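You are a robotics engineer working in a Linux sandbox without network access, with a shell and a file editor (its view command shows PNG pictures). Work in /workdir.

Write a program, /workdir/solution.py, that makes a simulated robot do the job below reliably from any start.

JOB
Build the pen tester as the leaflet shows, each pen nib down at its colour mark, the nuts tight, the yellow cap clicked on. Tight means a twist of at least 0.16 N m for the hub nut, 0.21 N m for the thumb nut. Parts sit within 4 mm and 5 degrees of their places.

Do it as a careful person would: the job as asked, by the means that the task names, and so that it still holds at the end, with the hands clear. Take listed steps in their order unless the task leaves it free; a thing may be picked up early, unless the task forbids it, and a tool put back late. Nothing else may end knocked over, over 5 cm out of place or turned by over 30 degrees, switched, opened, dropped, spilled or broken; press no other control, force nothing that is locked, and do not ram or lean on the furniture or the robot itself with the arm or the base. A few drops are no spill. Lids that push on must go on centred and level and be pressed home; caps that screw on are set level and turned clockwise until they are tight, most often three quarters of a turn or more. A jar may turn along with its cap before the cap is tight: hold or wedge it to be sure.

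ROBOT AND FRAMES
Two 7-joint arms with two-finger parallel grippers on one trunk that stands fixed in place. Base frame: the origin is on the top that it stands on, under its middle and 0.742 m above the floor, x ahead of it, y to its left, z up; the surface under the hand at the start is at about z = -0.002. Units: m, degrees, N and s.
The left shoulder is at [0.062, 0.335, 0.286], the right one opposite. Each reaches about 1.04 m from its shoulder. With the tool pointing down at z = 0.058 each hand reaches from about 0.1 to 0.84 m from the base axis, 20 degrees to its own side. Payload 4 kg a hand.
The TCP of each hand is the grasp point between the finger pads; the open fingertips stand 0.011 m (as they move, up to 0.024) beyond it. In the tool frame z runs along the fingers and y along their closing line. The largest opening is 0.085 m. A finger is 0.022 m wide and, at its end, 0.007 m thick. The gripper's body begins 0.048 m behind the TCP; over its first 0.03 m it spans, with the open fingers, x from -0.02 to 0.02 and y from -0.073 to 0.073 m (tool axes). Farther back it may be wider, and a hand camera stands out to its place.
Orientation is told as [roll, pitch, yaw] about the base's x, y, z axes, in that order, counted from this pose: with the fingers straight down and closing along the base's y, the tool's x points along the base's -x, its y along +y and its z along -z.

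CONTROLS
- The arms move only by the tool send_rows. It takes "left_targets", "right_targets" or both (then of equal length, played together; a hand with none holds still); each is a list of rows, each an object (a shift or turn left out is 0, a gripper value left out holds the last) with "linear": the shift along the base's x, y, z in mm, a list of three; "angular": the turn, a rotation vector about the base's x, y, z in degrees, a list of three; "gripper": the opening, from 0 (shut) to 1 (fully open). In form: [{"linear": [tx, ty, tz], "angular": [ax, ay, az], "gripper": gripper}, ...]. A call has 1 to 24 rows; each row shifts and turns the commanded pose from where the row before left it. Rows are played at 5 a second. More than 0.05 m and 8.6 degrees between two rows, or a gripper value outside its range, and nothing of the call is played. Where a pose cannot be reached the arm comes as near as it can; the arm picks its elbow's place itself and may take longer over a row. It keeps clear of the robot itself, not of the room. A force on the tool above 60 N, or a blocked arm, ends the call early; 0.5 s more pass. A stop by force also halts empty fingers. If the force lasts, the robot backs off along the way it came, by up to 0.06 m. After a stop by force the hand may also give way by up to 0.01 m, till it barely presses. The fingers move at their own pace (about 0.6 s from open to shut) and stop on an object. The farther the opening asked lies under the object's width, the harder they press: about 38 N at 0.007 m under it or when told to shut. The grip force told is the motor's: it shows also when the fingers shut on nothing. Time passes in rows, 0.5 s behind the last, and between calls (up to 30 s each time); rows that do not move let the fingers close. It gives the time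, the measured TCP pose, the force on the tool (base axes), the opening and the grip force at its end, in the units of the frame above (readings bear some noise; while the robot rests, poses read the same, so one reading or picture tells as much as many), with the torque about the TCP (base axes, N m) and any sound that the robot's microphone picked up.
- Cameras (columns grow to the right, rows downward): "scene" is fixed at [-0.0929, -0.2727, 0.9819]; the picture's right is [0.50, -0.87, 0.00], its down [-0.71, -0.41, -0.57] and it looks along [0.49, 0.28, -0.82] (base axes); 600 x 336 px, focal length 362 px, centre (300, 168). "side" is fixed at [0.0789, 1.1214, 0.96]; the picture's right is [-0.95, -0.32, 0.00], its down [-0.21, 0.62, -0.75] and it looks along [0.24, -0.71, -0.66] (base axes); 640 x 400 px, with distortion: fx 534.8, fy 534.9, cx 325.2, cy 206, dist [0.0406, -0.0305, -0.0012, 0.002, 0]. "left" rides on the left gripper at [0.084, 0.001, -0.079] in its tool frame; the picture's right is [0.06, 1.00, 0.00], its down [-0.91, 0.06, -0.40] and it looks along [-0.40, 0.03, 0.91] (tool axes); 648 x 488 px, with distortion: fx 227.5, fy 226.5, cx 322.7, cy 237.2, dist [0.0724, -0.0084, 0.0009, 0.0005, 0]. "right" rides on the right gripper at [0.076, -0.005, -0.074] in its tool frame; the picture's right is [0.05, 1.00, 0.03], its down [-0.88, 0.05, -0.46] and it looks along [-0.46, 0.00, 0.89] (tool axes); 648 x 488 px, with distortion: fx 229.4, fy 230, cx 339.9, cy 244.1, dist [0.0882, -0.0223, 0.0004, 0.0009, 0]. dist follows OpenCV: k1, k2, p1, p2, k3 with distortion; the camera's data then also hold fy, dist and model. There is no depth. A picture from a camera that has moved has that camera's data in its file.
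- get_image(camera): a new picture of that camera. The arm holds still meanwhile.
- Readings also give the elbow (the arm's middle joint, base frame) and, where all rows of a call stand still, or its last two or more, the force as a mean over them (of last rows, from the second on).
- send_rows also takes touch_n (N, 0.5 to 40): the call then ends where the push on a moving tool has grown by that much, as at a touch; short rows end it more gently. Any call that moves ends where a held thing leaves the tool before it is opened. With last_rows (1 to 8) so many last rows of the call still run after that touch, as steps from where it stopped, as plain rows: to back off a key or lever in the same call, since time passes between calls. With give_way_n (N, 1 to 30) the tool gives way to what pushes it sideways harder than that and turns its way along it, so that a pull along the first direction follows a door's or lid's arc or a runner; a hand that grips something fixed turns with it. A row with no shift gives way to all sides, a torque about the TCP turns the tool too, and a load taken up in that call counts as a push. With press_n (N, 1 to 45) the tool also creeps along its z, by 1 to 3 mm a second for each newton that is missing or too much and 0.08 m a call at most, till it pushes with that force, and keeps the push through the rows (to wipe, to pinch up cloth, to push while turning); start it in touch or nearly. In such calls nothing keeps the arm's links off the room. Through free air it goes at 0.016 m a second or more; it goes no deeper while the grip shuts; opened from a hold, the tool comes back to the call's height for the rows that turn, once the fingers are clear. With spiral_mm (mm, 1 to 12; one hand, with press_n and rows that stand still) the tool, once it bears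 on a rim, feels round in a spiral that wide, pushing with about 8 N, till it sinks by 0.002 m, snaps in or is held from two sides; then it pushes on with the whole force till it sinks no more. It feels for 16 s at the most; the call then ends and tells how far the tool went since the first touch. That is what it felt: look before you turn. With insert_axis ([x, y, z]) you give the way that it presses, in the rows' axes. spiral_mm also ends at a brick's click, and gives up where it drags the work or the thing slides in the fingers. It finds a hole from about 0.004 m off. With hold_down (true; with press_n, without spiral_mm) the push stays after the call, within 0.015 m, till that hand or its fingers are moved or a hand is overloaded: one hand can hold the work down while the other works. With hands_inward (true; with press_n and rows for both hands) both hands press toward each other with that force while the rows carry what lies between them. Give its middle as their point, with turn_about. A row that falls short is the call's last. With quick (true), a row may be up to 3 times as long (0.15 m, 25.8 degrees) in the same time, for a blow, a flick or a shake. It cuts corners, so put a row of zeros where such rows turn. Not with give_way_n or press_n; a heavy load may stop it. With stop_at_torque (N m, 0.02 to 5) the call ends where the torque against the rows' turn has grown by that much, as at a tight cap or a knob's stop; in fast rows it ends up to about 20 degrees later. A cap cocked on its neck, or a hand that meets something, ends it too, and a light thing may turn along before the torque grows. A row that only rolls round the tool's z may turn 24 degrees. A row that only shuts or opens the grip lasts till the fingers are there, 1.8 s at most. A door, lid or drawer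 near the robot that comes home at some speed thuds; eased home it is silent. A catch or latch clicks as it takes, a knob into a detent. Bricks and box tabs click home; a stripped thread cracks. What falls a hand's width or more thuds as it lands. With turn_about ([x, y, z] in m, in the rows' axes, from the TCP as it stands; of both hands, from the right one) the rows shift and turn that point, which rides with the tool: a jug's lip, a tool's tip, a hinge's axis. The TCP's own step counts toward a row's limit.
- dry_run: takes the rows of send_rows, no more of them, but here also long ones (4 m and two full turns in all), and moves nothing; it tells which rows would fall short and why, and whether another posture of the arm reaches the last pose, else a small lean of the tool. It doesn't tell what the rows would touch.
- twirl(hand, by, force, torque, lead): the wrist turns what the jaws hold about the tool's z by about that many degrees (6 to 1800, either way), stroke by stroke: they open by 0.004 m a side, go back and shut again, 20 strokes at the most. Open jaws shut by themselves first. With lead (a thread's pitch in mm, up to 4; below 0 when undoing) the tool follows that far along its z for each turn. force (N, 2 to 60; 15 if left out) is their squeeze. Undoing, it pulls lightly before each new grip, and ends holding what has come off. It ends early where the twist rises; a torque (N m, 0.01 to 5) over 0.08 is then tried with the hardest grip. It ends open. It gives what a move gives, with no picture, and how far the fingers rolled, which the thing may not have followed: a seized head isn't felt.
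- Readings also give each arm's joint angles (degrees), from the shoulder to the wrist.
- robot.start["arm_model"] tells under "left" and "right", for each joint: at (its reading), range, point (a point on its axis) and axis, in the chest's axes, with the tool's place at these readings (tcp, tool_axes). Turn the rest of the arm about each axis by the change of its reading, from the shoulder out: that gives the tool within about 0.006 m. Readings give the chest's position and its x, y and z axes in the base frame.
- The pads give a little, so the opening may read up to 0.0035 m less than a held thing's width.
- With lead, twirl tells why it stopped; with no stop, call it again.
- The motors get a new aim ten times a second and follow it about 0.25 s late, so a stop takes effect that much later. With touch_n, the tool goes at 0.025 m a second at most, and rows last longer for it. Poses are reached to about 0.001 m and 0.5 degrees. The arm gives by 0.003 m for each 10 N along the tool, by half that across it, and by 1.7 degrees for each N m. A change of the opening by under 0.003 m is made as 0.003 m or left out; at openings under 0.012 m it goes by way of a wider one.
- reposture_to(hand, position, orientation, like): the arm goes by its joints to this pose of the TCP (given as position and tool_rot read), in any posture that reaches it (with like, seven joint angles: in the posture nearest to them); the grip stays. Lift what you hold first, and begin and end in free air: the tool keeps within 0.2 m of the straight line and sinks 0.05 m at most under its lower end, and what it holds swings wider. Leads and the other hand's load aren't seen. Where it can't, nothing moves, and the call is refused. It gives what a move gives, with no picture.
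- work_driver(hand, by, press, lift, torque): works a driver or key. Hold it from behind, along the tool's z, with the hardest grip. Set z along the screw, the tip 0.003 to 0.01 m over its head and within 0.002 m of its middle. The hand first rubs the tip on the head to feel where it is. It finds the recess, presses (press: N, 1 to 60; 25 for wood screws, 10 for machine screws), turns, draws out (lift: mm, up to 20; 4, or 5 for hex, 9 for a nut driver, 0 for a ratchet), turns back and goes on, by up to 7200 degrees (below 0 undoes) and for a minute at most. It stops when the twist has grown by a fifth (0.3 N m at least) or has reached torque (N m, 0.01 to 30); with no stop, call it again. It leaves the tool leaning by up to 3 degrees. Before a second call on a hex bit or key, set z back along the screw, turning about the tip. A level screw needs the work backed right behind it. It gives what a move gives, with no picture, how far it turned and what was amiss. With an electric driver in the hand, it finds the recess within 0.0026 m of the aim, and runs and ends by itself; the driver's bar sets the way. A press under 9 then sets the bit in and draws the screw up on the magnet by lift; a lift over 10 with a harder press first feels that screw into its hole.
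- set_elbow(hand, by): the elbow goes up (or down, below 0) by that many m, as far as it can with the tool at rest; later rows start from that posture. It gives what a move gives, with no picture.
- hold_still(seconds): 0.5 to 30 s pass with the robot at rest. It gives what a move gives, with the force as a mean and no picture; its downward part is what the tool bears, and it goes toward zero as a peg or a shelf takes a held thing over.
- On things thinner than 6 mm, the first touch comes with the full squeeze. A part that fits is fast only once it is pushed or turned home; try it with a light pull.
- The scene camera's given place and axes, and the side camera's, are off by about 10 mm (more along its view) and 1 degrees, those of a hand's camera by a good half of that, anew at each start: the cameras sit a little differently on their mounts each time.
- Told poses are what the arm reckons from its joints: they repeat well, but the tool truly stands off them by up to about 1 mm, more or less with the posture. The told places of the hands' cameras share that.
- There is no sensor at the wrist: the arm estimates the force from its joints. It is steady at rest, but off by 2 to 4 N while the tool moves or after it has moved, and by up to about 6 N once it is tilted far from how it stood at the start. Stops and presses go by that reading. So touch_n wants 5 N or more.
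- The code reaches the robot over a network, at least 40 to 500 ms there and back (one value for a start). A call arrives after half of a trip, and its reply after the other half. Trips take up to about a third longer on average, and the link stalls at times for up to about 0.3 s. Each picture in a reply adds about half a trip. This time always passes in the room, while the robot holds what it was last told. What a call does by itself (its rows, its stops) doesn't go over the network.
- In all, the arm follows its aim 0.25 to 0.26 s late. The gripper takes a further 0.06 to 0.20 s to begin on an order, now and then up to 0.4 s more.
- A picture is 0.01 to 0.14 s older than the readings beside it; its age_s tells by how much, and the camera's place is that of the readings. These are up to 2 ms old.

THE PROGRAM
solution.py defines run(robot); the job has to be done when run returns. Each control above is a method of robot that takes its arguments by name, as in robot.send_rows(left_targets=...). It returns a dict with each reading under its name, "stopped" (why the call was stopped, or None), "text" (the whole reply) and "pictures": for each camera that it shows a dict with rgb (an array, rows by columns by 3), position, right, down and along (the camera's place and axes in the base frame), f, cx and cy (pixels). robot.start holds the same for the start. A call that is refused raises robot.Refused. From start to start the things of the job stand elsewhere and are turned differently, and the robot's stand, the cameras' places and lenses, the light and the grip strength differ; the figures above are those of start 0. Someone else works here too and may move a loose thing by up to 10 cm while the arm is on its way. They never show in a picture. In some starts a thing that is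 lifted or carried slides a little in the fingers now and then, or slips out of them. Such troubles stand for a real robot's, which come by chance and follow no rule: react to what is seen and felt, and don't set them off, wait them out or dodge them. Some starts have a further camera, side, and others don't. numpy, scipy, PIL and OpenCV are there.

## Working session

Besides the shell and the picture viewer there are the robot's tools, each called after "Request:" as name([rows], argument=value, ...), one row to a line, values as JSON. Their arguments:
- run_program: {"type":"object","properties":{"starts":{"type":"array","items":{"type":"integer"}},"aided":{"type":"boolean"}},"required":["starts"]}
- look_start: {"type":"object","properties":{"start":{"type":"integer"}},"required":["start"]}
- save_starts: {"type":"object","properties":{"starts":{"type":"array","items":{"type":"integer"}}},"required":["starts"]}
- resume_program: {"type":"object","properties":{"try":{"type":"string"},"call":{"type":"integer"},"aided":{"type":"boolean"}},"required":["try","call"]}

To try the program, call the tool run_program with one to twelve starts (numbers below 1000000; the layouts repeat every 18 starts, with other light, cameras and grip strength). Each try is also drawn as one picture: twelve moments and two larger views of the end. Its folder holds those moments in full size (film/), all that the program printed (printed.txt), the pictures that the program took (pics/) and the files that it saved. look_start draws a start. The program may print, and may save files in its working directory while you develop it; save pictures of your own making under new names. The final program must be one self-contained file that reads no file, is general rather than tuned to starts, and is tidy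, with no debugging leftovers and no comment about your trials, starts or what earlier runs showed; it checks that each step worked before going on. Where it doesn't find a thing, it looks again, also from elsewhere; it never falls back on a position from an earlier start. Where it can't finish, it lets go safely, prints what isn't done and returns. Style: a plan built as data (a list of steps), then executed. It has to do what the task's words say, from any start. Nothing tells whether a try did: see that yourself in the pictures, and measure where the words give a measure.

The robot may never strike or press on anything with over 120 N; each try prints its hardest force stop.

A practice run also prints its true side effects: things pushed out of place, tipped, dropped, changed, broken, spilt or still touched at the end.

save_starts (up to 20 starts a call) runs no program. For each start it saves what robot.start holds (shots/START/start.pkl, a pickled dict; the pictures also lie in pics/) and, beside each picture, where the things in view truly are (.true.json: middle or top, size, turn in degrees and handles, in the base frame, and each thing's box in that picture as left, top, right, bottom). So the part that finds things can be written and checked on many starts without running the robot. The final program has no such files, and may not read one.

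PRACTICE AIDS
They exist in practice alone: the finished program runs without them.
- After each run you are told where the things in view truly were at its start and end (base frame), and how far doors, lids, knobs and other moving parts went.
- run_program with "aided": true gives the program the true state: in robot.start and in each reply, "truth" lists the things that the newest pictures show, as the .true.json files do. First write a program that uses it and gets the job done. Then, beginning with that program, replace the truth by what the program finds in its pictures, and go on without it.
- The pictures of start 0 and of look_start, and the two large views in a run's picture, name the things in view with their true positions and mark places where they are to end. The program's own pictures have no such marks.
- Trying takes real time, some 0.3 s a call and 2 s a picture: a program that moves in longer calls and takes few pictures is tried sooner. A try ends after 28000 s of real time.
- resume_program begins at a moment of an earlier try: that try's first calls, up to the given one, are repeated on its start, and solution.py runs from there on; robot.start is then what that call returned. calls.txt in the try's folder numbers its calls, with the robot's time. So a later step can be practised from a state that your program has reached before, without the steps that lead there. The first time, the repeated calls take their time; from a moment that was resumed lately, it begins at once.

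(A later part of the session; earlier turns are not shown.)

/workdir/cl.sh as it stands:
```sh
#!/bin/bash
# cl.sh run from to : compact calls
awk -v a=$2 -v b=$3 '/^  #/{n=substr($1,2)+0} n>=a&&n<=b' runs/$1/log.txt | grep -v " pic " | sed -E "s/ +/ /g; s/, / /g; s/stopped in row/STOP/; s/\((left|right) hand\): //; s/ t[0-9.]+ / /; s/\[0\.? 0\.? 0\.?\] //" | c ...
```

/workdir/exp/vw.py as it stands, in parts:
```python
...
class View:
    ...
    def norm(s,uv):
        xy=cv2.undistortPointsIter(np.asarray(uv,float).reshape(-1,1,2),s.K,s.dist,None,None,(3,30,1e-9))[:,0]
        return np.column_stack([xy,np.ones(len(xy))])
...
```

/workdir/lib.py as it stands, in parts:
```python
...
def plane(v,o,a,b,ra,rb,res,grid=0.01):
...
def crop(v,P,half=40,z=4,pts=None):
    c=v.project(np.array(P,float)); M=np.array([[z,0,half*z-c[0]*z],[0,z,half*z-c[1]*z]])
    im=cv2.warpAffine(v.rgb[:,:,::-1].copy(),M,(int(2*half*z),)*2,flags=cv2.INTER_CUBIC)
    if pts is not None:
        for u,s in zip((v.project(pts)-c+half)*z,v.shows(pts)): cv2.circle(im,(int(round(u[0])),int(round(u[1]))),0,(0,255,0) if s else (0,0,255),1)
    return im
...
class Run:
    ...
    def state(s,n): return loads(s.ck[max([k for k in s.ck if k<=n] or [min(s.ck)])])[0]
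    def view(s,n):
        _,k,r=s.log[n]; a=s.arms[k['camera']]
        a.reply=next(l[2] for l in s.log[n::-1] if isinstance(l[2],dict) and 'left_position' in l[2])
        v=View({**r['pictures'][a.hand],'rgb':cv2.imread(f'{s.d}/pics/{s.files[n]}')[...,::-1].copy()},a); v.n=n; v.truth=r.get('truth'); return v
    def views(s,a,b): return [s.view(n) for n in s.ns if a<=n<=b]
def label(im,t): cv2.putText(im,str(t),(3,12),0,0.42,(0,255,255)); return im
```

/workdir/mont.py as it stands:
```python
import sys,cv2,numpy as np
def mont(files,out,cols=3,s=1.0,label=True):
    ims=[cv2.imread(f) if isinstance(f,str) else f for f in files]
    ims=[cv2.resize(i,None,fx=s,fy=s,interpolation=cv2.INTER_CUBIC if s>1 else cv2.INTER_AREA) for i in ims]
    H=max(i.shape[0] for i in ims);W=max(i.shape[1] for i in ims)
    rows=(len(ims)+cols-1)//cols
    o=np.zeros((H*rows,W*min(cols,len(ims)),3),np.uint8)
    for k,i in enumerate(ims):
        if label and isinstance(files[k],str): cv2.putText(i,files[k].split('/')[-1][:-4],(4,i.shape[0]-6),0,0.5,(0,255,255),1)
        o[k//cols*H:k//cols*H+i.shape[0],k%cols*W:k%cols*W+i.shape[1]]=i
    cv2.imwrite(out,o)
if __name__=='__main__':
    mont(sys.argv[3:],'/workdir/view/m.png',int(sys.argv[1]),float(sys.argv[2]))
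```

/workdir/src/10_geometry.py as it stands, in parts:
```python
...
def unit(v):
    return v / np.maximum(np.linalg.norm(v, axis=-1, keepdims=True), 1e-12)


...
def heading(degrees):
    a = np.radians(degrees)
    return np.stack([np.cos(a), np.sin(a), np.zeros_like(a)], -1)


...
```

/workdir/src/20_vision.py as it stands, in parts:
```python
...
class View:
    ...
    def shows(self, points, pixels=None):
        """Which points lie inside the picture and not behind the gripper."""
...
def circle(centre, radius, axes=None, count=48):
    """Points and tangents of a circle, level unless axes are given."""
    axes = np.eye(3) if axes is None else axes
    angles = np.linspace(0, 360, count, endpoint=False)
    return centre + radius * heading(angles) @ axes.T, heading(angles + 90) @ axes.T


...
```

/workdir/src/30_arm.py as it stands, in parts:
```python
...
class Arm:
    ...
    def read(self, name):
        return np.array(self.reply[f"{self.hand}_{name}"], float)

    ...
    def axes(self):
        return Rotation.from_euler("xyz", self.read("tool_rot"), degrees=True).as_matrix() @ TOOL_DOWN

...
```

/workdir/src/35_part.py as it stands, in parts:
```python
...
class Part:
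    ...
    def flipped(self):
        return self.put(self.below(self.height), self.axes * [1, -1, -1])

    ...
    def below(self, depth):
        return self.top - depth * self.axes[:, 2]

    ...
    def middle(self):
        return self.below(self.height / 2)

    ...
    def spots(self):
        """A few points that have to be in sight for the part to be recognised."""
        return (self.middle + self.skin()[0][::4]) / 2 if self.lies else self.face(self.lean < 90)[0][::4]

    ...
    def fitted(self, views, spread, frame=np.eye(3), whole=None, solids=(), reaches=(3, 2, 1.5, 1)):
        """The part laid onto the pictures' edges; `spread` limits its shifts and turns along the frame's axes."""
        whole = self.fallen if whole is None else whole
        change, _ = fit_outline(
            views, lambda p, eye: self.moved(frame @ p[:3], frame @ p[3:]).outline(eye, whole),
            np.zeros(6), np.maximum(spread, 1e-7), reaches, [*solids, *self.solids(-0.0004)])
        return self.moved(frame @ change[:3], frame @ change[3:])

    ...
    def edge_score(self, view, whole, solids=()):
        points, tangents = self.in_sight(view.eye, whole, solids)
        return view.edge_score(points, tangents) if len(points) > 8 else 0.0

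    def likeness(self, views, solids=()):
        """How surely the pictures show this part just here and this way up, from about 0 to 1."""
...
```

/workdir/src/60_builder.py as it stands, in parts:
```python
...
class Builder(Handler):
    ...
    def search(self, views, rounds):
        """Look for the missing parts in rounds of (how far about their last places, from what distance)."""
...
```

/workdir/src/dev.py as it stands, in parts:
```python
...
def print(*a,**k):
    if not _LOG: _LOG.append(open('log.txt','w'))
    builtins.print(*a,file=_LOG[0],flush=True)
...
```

View /workdir/view/a.png

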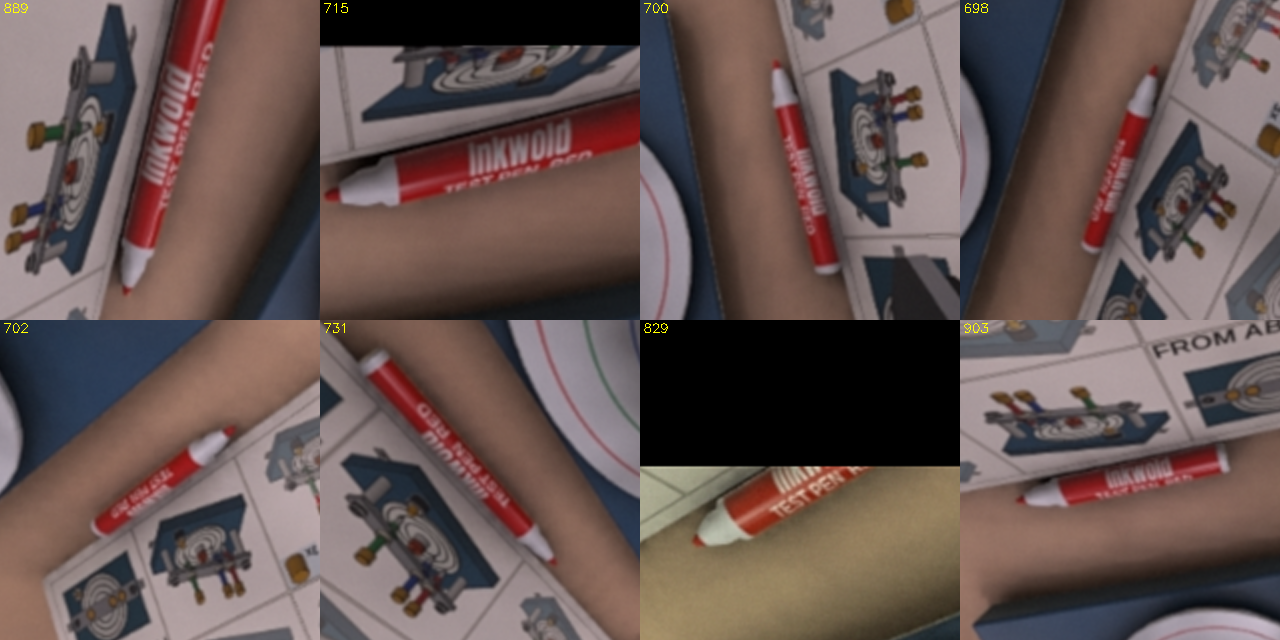

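```bash
cd /workdir && ./cl.sh 017_start48 836 889 200 | grep -v "reposture" | awk 'NR<=12 || /MOVE|locate|slipped|cand|\[0.0\]|left the tool|touch/' | head -50; grep -E "MOVE|move total" runs/017_start42/log.txt | tail -6; ./cl.sh 017_start42 183 186
```

```text
 #836 l 10 [-127. -143.8 -123.1] [40.5] -> [0.1321 -0.2052 0.0981] [0.1 -5.2 165.1] F[-0.8 0.2 1.2] M-0.08 w0.0409 g0.0 q[76 45 -6 81 -1 57 -65] 
 locate weight [-1.6 -1.5 -0. ] 0.58
 #838 l 5 [ 29.2 -40.8 -30. ] -> [0.1618 -0.2458 0.0685] [0.2 -5.1 165.1] F[1.2 0.5 -0.8] M-0.05 w0.0409 g0.1 q[75 52 -6 70 0 60 -63] 
 locate weight [-0.1 -0.1 -0. ] 0.71
 #840 l 8 [ -3.3 0.9 -39.9] {'touch_n': 10} -> [0.1583 -0.2445 0.0285] [0.1 -5.1 165.1] F[0.8 1.7 -0.3] M0.06 w0.0409 g0.1 q[75 55 -5 72 0 55 -63] 
 #841 l 1 [0.0] -> [0.1584 -0.2443 0.0286] [0.1 -5.1 165.1] F[1.0 2.2 0.0] M0.07 w0.0264 g20.7 q[75 55 -5 72 0 55 -63] 
 #842 l 2 [ 0. 0. 12.] -> [0.1581 -0.2452 0.0403] [0.1 -5.1 165.1] F[1.9 1.0 -0.8] M0.05 w0.0264 g21.0 q[75 54 -5 72 0 56 -63] 
 #843 l 11 [131.7 186. 185.2] -> [0.252 -0.1349 0.1536] [0.0 -5.1 -161.2] F[-1.3 0.3 -0.2] M0.0 w0.0 g13.5 q[66 35 2 88 -7 58 -79] ['STOP 8 the held thing left the tool']
fit weight at the green mark: the weight slipped out of the fingers
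===== Step(action='fit' part='weight' place='green mark') try 1 call 843
 #844 l 1 [36.5] -> [0.2522 -0.1351 0.154] [0.0 -5.0 -161.2] F[-0.8 0.0 -0.6] M-0.04 w0.037 g0.2 q[66 35 2 88 -7 58 -79] 
 #845 l 4 [ 3.4 1.1 39.8] -> [0.2556 -0.1334 0.1937] [0.1 -5.0 -161.2] F[-0.7 0.6 -2.3] M-0.03 w0.037 g0.0 q[66 32 2 84 -7 64 -79] 
 cand weight 0.45 [ 0.157 -0.2253 0.0098] 180 True True
 cand weight 0.28 [ 0.1574 -0.2264 0.0099] 0 False False
 MOVE left [ 0.1607 -0.2116 0.0248 75. 50. ] 180 [ 0.5062 -0.349 0.0259 -90. -40. ] 90
 locate weight [-0.1 0.6 -0. ] 0.49
 locate weight [-0.3 -0.2 -0. ] 0.43
 #864 l 9 [ -7.9 -29.6 -25.7] {'touch_n': 10} -> [0.1602 -0.211 0.0243] [0.3 49.9 75.1] F[0.7 -1.1 1.6] M0.0 w0.0403 g0.1 q[77 55 20 125 -131 59 164] 
 #865 l 1 [0.0] -> [0.1613 -0.2111 0.0239] [0.3 49.9 75.1] F[0.7 -1.1 0.9] M-0.1 w0.0264 g20.8 q[76 55 20 124 -131 59 164] 
 #867 l 7 [ 0. 0. 90.] -> [0.1612 -0.211 0.1269] [-0.2 47.3 79.8] F[1.4 -0.7 0.8] M-0.03 w0.0 g15.2 q[81 36 21 126 -123 42 148] ['STOP 5 the held thing left the tool']
fit weight at the green mark: the weight slipped out of the fingers
 cand weight 0.5 [ 0.2005 -0.2446 0.0098] 180 True True
 cand weight 0.39 [ 0.2012 -0.2452 0.0099] 0 False False
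 MOVE left [ 0.2114 -0.2383 0.0264 -150. -40. ] 180 [ 0.4979 -0.3496 0.0243 120. 50. ] 90
 locate weight [ 0.2 -0.8 0. ] 0.41
 locate weight [-0.2 -0.1 -0. ] 0.42
 #886 l 9 [-22.3 -12.8 -30.6] {'touch_n': 10} -> [0.2111 -0.2387 0.0265] [0.0 -40.0 -150.2] F[0.3 -0.4 1.0] M0.02 w0.0403 g0.0 q[57 59 3 79 -52 59 -50] 
 #887 l 1 [0.0] -> [0.2114 -0.2387 0.0265] [0.0 -40.0 -150.2] F[0.2 -0.4 1.2] M0.03 w0.0264 g20.9 q[57 59 3 79 -52 59 -50] 
 #889 l 16 [ 245.5 -103.4 28. ] -> [0.2725 -0.2774 0.0681] [-0.1 -17.5 -172.2] F[-0.5 -0.9 1.0] M-0.03 w0.0 g14.4 q[68 63 14 48 -29 78 -60] ['STOP 7 the held thing left the tool']
fit weight at the green mark: the weight slipped out of the fingers
   move total 111.4
   MOVE left [  0.2472   0.4313   0.0217 150.      60.    ] 0 [  0.4888  -0.1526   0.0217 105.      60.    ] 0
   move total 110.5
   MOVE left [  0.2466   0.4321   0.0217 150.      60.    ] 0 [  0.4489   0.8052   0.0217 150.      60.    ] 0
   move total 111.2
   MOVE left [  0.2466   0.432    0.0217 150.      60.    ] 0 [   0.2042    0.7483    0.0217 -150.       60.    ] 0
 #183 l reposture_to -> [0.2674 0.4166 0.1734] [0.0 12.5 162.2] F[-0.5 -0.7 -0.8] M-0.02 w0.0308 g0.0 q[-32 -5 4 142 -16 37 67] 
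 #184 l 5 [-35.3 58.3 -31.3] [31.2] -> [0.2321 0.4753 0.1412] [0.0 20.1 150.1] F[0.6 0.3 -0.8] M-0.05 w0.0308 g0.1 q[-46 7 25 143 -37 40 131] 
 locate cap [-0.7 0.7 0. ] 0.43
fit cap at the shaft: there is no clear way for the arm
===== Step(action='fit' part='cap' place='shaft') try 1 call 185
 move total 110.5
 MOVE left [ 0.2466 0.4321 0.0217 150. 60. ] 0 [ 0.4489 0.8052 0.0217 150. 60. ] 0
 #186 l 3 [-0.6 0.8 0. ] [31.2] -> [0.2313 0.4757 0.1415] [0.0 20.0 150.1] F[1.1 -0.2 -1.2] M-0.1 w0.0308 g0.1 q[-46 7 25 143 -36 41 131] 
```

```bash
cd /workdir && F=' T[0-9]|STOP|KNOCK|FELLSHORT|SLID|DOUBT|: the'; python3 sm.py "017_start52:$F" "017_start49:$F" "017_start46:$F" | cut -c1-420
```

```text
## 017_start52
survey @0: STOP#120 STOP#122 DOUBT cap DOUBT bush
thumb nut @545: c28.3 L[-0.6 0.6 0.] 0.54 L[-0.1 -0.1 -0.] -0.0 fit thumb nut at the left stud: the thumb nut is no longer where it was
thumb nut T1 @573: c31.4 L[0.6 0.7 -0.] 0.46 L[0.6 -0.4 0.] 0.38 L[0.4 0.4 0.] 0.63 grip grip s5.8 SPIRAL s2.0 L[-0.5 -0.1 2.2] 0.45
bush @754: c107.1 L[1.2 0.6 -0.] 0.38 L[0.9 1.1 -0.] 0.3 G([-2.1 -0.0 -0.1] 88) s1.4 c61.2 L[0.5 -1.4 0.] 0.01 fit bush at the green mark: the bush is no longer where it was
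bush T1 @806: DOUBT bush c80.2 L[1. -0.2 -0.] 0.47 L[-0.4 -0.2 -0.] 0.38 G([0.3 -0.2 1.4] 1) s0.7 c27.0 L[-0.1 0.1 0.] 0.57 L[-0.9 0.4 0.] 0.53 L[-0.2 0.6 -0.] 0.43 G([0.6 -0.3 -0.1] 0) G([0.6 -0.4 -0.2] 0) s0.2 L[-0.9 0.5 1.2] 0.48
weight @980: c116.0 L[-0.4 -0.3 -0.] 0.26 L[1.2 -0.4 0.] 0.32 G([-0.1 -0.5 -0.3] 90) s-0.1 c56.9 L[-0.9 2.2 -0.] 0.31 L[0.1 0.2 -0.] 0.3 L[0.4 -0.4 -0.] 0.55 G([-0.2 0.6 -0.2] 180) G([-0.7 0.5 0.2] 180) s14.0 s14.1 s14.1 s14.3 s14.1 fit weight at the blue mark: the weight did not go down to its place
weight T1 @1052: G([0.5 -1.7 0.6] 180) s0.2 c31.9 L[0.2 1.1 0.] 0.17 fit weight at the blue mark: the weight is no longer where it was
weight T2 @1078: c110.0 L[0.7 -0.9 -0.] 0.44 L[-0.9 -0.5 0.] 0.45 G([-1.0 0.5 -0.8] 90) s0.5 c31.4 L[1.3 0.4 -0.] 0.49 L[0.1 0.1 0.] 0.36 L[1.2 0.2 0.] 0.61 G([-1.2 -0.1 -0.3] 1) G([-0.8 0.1 -0.0] 0) s1.2 L[1.3 -1.4 2.1] 0.53
## 017_start49
survey @0: DOUBT blue pen DOUBT green pen
wheel @260: c27.2 L[0.8 -0.9 -0.] 0.82 L[-0.1 -0.1 0.] 0.0 fit wheel at the shaft: the wheel is no longer where it was
wheel T1 @266: c28.0 L[0.4 0.1 -0.] 0.82 L[0.2 -0.1 -0.] 0.79 L[0.4 0.8 0.] 0.46 G([0.1 -0.7 0.2] 1) G([-1.0 -0.2 -0.8] 1) s31.4 SPIRAL! s-0.4 L[0.3 -0.2 0.1] 0.73
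## 017_start46
survey @0: DOUBT weight
thumb nut @404: c28.4 L[-0.7 0.5 0.] 0.46 L[-0.6 0. 0.] 0.38 fit thumb nut at the left stud: the thumb nut slipped out of the fingers
thumb nut T1 @419: DOUBT thumb nut c94.4 L[-0.4 -0.1 0.] 0.32 L[0.7 -0.2 -0.] 0.34 grip s0.2 c28.5 L[-1.1 0.1 -0.] 0.39 L[0.2 -0.5 -0.] 0.5 L[1.1 -0.1 0.] 0.56 grip grip s-0.0 L[-0.1 -0.2 0.9] 0.39
```

```bash
cd /workdir && ./cl.sh 017_start52 119 123 260; cat > slips.py <<'E'
import glob,re,sys
import numpy as np
for f in sorted(glob.glob('runs/*/log.txt')):
    if f.split('/')[1][:3]<sys.argv[1]: continue
    L=open(f).read().split('\n'); out=[]
    for i,l in enumerate(L):
        if 'slipped out' in l:
            p=next(re.search(r'-> (\[[^\]]*\])',x)[1] for x in L[i::-1] if '->' in x); p=np.array(eval(p))
            c=next((x for x in L[i:] if x.startswith('   cand') and float(re.search(r' (0\.\d+) \[',x)[1])>0.33),None)
            if c:
                m=re.search(r'cand (.*) (0\.\d+) \[(.*)\] (\d+)',c); q=np.array(m[3].split(),float)
                out.append(f"{m[1]} z{p[2]*1000:.0f} d{np.hypot(*(q-p)[:2])*1000:.0f} h{q[2]*1000:.0f} lean{m[4]} L{m[2]}")
            else: out.append(l.split(':')[1][:14]+f' z{p[2]*1000:.0f} LOST')
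    if out: print(f.split('/')[1],'; '.join(out))
E
python3 slips.py 013
```

```text
 #119 r 5 [-141.7 -55.2 -23.3] [85.0] -> [-0.2555 -0.2922 0.3121] [0.1 30.0 -45.1] F[1.7 0.8 -0.2] M-0.05 w0.0851 g0.0 q[59 -70 -32 122 -56 98 38] 
 #120 reposture_to REFUSED it found no way there; nothing moved
 #122 reposture_to REFUSED it found no way there; nothing moved
 #123 r 6 [114.3 87.8 -16.6] [85.0] -> [-0.1415 -0.2044 0.2959] [-0.3 36.9 -60.5] F[-0.9 -0.7 -0.5] M-0.22 w0.0851 g0.0 q[56 -66 -19 138 -46 82 49] 
013_start3 bearing z124 d81 h40 lean0 L0.68
014_start3 bearing z146 d1 h2 lean0 L0.66; pillar z176 d1 h36 lean0 L0.63;  the bridge sl z216 LOST
014_start33 pillar z229 d92 h7 lean90 L0.48
015_start3 bearing z33 d17 h2 lean0 L0.68; bearing z84 d57 h2 lean0 L0.6; pillar z264 d126 h8 lean90 L0.36;  the weight sl z257 LOST
015_start33 bush z109 d73 h9 lean80 L0.4
016_start36 thumb nut z48 d63 h5 lean0 L0.43; bush z209 d210 h14 lean0 L0.55; weight z103 d127 h10 lean180 L0.4
016_start40 thumb nut z162 d30 h3 lean0 L0.48
017_start41  the pen slipp z356 LOST
017_start42 wheel z78 d48 h8 lean0 L0.77
017_start46 thumb nut z105 d42 h10 lean90 L0.43
017_start47 weight z166 d32 h8 lean0 L0.54
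017_start48 wheel z192 d57 h11 lean0 L0.84; pillar z120 d76 h34 lean0 L0.56; bridge z185 d9 h4 lean0 L0.66; bush z180 d132 h14 lean180 L0.46; weight z154 d131 h10 lean180 L0.45; weight z127 d52 h10 lean180 L0.5;  the weight sl z68 LOST
017_start50 plate z44 d1 h7 lean0 L0.69
```

```bash
cd /workdir && cat > tmp.py <<'E'
from lib import *
R=Run('017_start41'); b=R.state(1e9); B=b.bench
P=np.array([0.477,0.13,0.008]); print(B.scale)
a=heading(97.0); c=heading(187.0)
ims=[plane(R.view(n),P,a*B.scale,c*B.scale,(-0.08,0.08),(-0.016,0.016),0.00015) for n in (889,700,731,715)]
cv2.imwrite('view/a.png',np.vstack(ims))
m=R.log[0][2]['arm_model']['left']; print([j['range'] for j in m['joints']] if 'joints' in m else m)
import json
for s in (6,24):
    T={}
    for f in glob.glob(f'shots/{s}/pics/*.true.json'):
        for t in json.load(open(f)):
            if 'cap' in t['name']: print(s,t['centre'] if 'centre' in t else t); break
E
python3 tmp.py
```

```text
1.0388655237467295
{'at': [21.7, 1.18, -8.69, 90.05, 0.14, 88.73, 149.62], 'range': [[-175.0, 175.0], [-126.0, 126.0], [-175.0, 175.0], [2.0, 145.0], [-175.0, 175.0], [-117.0, 117.0], [-175.0, 175.0]], 'point': [[0.06, 0.33, -0.1283], [0.062, 0.335, 0.0], [0.0684, 0.3393, 0.2104], [0.0692, 0.3322, 0.4207], [0.2457, 0.2213, 0.4163], [0.3369, 0.1675, 0.4141], [0.3369, 0.1672, 0.2466]], 'axis': [[0.0, 0.0, -1.0], [0.3698, 0.9291, 0.0], [0.0191, -0.0076, 0.9998], [0.5059, 0.8626, -0.0031], [0.8623, -0.5059, -0.0212], [0.506, 0.8625, -0.0007], [0.0004, -0.0011, -1.0]], 'slides': [False, False, False, False, False, False, False], 'tcp': [0.337, 0.167, 0.1046], 'tool_axes': [[-1.0, 0.0004, -0.0004], [0.0004, 1.0, -0.0011], [0.0004, -0.0011, -1.0]]}Traceback (most recent call last):
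  File "/workdir/tmp.py", line 13, in <module>
    if 'cap' in t['name']: print(s,t['centre'] if 'centre' in t else t); break
                ~^^^^^^^^
TypeError: string indices must be integers, not 'str'
```

View /workdir/view/a.png

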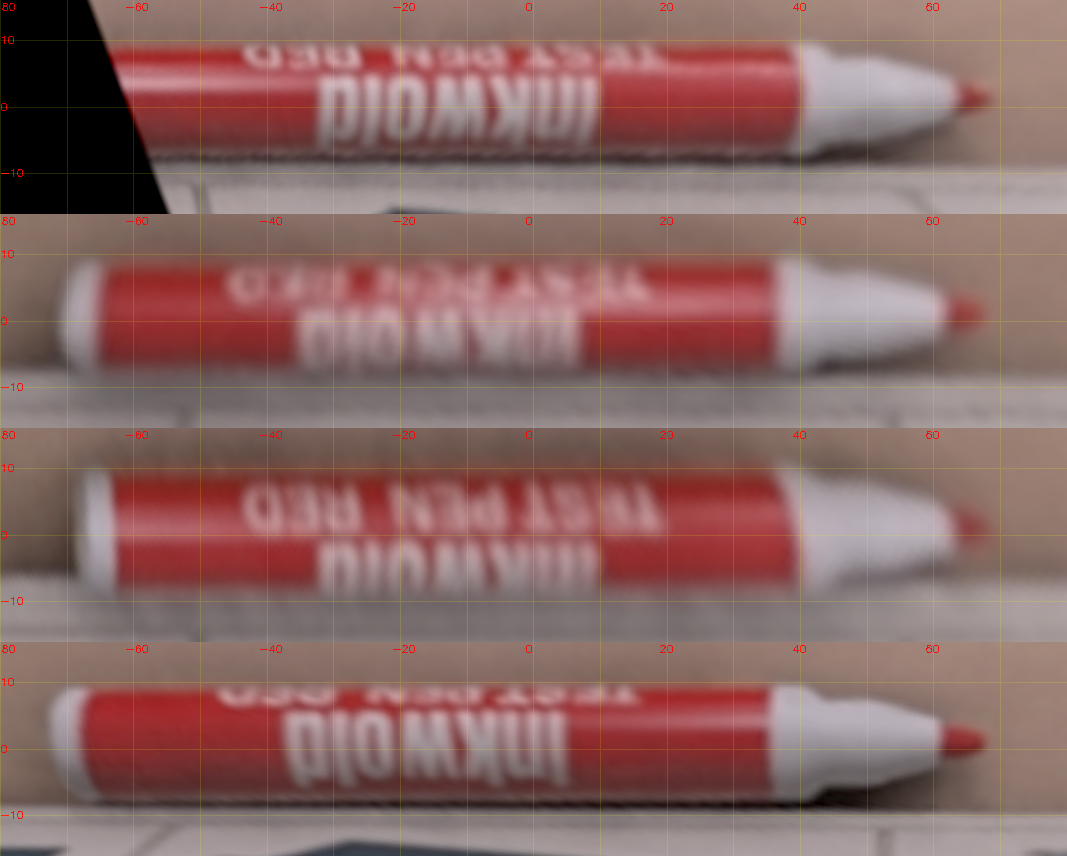

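```bash
cd /workdir && cat > tmp.py <<'E'
from lib import *
ims=[]
for d in ['016_start36','016_start37','016_start38','016_start40','016_start43']+[f'017_start{s}' for s in (44,45,46,47,48,49,50,52)]:
    R=Run(d); out=[]
    for k,n,p,s,vs in R.notes:
        if k=='locate' and p.kind in('weight','cap') and p.middle[2]<0.03:
            V=[R.view(i) for i in vs]
            t=[t for t in V[0].truth if np.linalg.norm(t['centre']-s.middle)<0.006]
            if not t: continue
            f=s.flipped().fitted(V,[0.001,0.001,0,0,0,0],reaches=(2,1.5,1))
            a,b=s.likeness(V),f.likeness(V)
            out.append(f"{p.kind[0]}{round(p.lean)}/{t[0]['tilt']}:{a*100:.0f}/{b*100:.0f}".replace('0/0:',':'))
            if a-b<0.08: ims.append(label(crop(V[0],s.middle,32,2.5),out[-1]))
    print(d,' '.join(out))
ims=(ims+[ims[0]*0]*16)[:16]
cv2.imwrite('view/a.png',np.vstack([np.hstack(ims[:8]),np.hstack(ims[8:])]))
E
python3 tmp.py; grep -h -A3 -i '"shaft cap' shots/{6,24}/pics/*.true.json | tr -d '\n ' | cut -c1-600; grep "cand weight" runs/017_start52/log.txt | head -8
```

```text
016_start36 c:45/18 c:57/25 w:48/33 w:36/29 w:42/29 w:53/36 w:32/17 w:79/34 w180/180:31/10 w180/180:39/27 w90/90:36/31 w90/90:36/29
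016_start37 c:38/29 c:44/24 w:59/27 w:58/28 w:57/24 w:51/32 w:45/30 w:32/31
016_start38 c:56/35 c:35/21 w:37/24 w:37/24 w:45/26 w:33/25 w:29/26 w:18/20 w:48/29 w:49/30
016_start40 c:50/30 c:33/24 w:61/26 w:51/29 w:40/25 w:58/31 w:31/19 w:68/26
016_start43 c:47/32 c:38/27 w:50/34 w:80/37 w:37/23 w:75/36 w:29/25 w:42/33
017_start44 c:51/24 c:50/22 w:49/36 w:43/26 w:56/25 w:57/33 w:53/27 w:41/29
017_start45 c:47/23 c:44/21 w:40/25 w:34/29 w:28/21 w:41/29 w:22/20 w:27/22 w:40/33
017_start46 c:47/27 c:54/24 w:41/32 w:73/31 w:42/28 w:76/31 w:34/20 w:67/32
017_start47 c:50/29 c:53/28 w:44/37 w:62/35 w:63/33 w:77/35 w:40/26 w:42/27 w:36/18 w:76/35
017_start48 
017_start49 c:52/37 c:37/28 w:57/34 w:55/36 w:40/44 w:56/37 w:77/44 w:63/35
017_start50 c:44/30 c:42/25 w:81/34 w:58/36 w:71/38 w:75/35 w:41/26 w:43/30
017_start52 c:54/25 c:53/24 w:54/19 w:38/20 w18:26/41 w18:32/41 w90/90:31/41 w90/90:30/40 w0/180:17/26 w180/180:44/24 w180/180:45/45 w:49/23 w:36/31 w90/90:41/32 w90/90:42/31
{"time_s":0.0,"things":[{"name":"drivewheel","centre":[0.541,-0.032,0.008],"size":[0.038,0.038,0.025],"yaw":-72.0,"tilt":0,"foot_top_z":[-0.004,0.021],"box":[89,222,120,243]},{"name":"thrustbearing","centre":[0.453,-0.158,0.001],"size":[0.034,0.034,0.011],"yaw":-9.0,"tilt":0,"foot_top_z":[-0.004,0.007],"box":[7,181,35,201]},{"name":"testplate","centre":[0.07,0.523,0.007],"size":[0.172,0.172,0.023],"yaw":6.0,"tilt":0,"foot_top_z":[-0.004,0.019]},{"name":"pillar","centre":[0.359,-0.099,0.032],"size":[0.023,0.023,0.072],"yaw":14.0,"tilt":0,"foot_top_z":[-0.004,0.067],"box":[-21,129,32,146]},{"nam
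   cand weight 0.52 [0.7012 0.2798 0.0044] 0 True True
   cand weight 0.51 [0.2042 0.2477 0.0044] 0 True True
   cand weight 0.37 [ 0.2402 -0.039   0.0044] 180 True True
   cand weight 0.37 [ 0.2402 -0.0392  0.0044] 180 False False
   cand weight 0.31 [ 0.2403 -0.0391  0.0045] 0 False False
   cand weight 0.32 [0.2053 0.2481 0.0044] 180 False False
   cand weight 0.31 [0.7013 0.2791 0.0044] 180 False False
   cand weight 0.42 [0.3414 0.4318 0.0045] 180 True True
```

View /workdir/view/a.png

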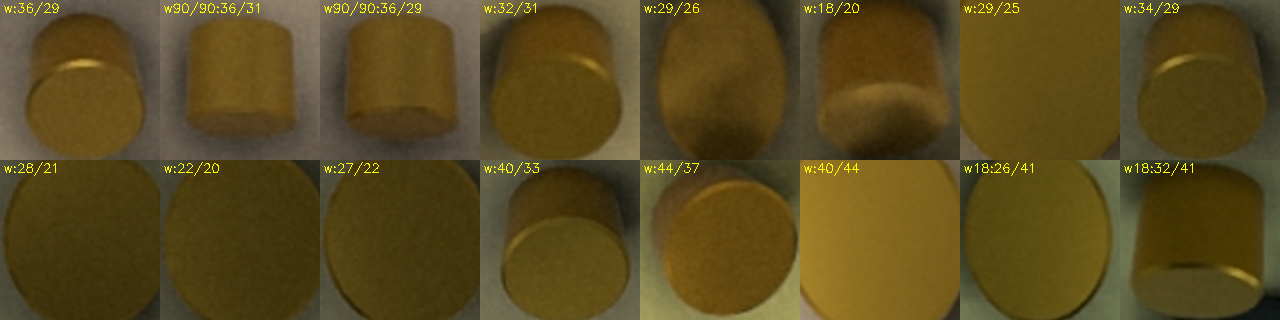

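```bash
cd /workdir && cat > tmp.py <<'E'
from lib import *
res={}
for d in ['016_start36','016_start38']+[f'017_start{s}' for s in (45,47,48,49,52)]:
    R=Run(d)
    for k,n,p,s,vs in R.notes:
        if k=='locate' and p.kind in('weight','cap') and p.middle[2]<0.03 and s.likeness([R.view(vs[0])])>0.16:
            for v in R.views(n-14,n):
              dist=np.linalg.norm(v.eye-s.middle)
              if dist>0.35 or not v.shows(s.spots()).all(): continue
              if v.truth and not [t for t in v.truth if np.linalg.norm(t['centre']-s.middle)<0.006]: continue
              for end,sign in ((s.top,-1),(s.below(s.height),1)):
                facing=-sign*unit(v.eye-end)@s.axes[:,2]
                if facing>0.25:
                    pts,tan=circle(end,s.shape.bottom[1]*s.scale,s.axes)
                    sh=0.0006*np.array(list(itertools.product((-1,0,1),repeat=3)))
                    sc=v.edge_score(pts+sh[:,None],tan).max()
                    res.setdefault((d[-2:],p.kind,sign,s.lies),{})[v.n]=f'{sc*100:.0f}'+(f'@{facing:.1f}' if s.lies else '')
for k,v in res.items(): print(k,' '.join(v.values()))
E
python3 tmp.py; python3 - <<'E'
import json,glob
for s in (6,24):
    print({tuple(t['centre']) for f in glob.glob(f'/workdir/shots/{s}/pics/*.true.json') for t in json.load(open(f))['things'] if t['name'] in('shaft cap','drive wheel')})
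E
```

```text
('36', 'cap', -1, False) 14 6 3 4
('36', 'weight', -1, False) 8 2 5 1 2 2 2
('36', 'weight', 1, False) 43 49 51 38 38
('36', 'weight', -1, True) 12@0.3
('38', 'cap', -1, False) 7 4
('38', 'weight', -1, False) 1 3 2 2 -2 11 2 10 11 4 3
('45', 'cap', -1, False) 1 1
('45', 'weight', -1, False) 1 3 1 2 2 1 2 2 1
('47', 'cap', -1, False) 10 8 15 17
('47', 'weight', -1, False) 3 2 -4 2 -0 2 -3 -5 1 0 2 5
('48', 'cap', -1, False) 5 9
('48', 'weight', -1, False) 5 1
('48', 'weight', 1, False) 60 50 46 44 41 42 61 52 38
('49', 'cap', -1, False) 1 3
('49', 'weight', -1, False) 1 1 1 1 2 2
('52', 'cap', -1, False) 2 7
('52', 'weight', -1, False) 0 2 34 2 1
('52', 'weight', 1, False) 1 13 24 40 64 29 58 56 43
('52', 'weight', -1, True) 43@0.4 36@0.4 18@0.3 16@0.3
{(0.265, 0.422, 0.003), (0.541, -0.032, 0.008)}
{(0.265, 0.422, 0.003), (0.541, -0.032, 0.008)}
```

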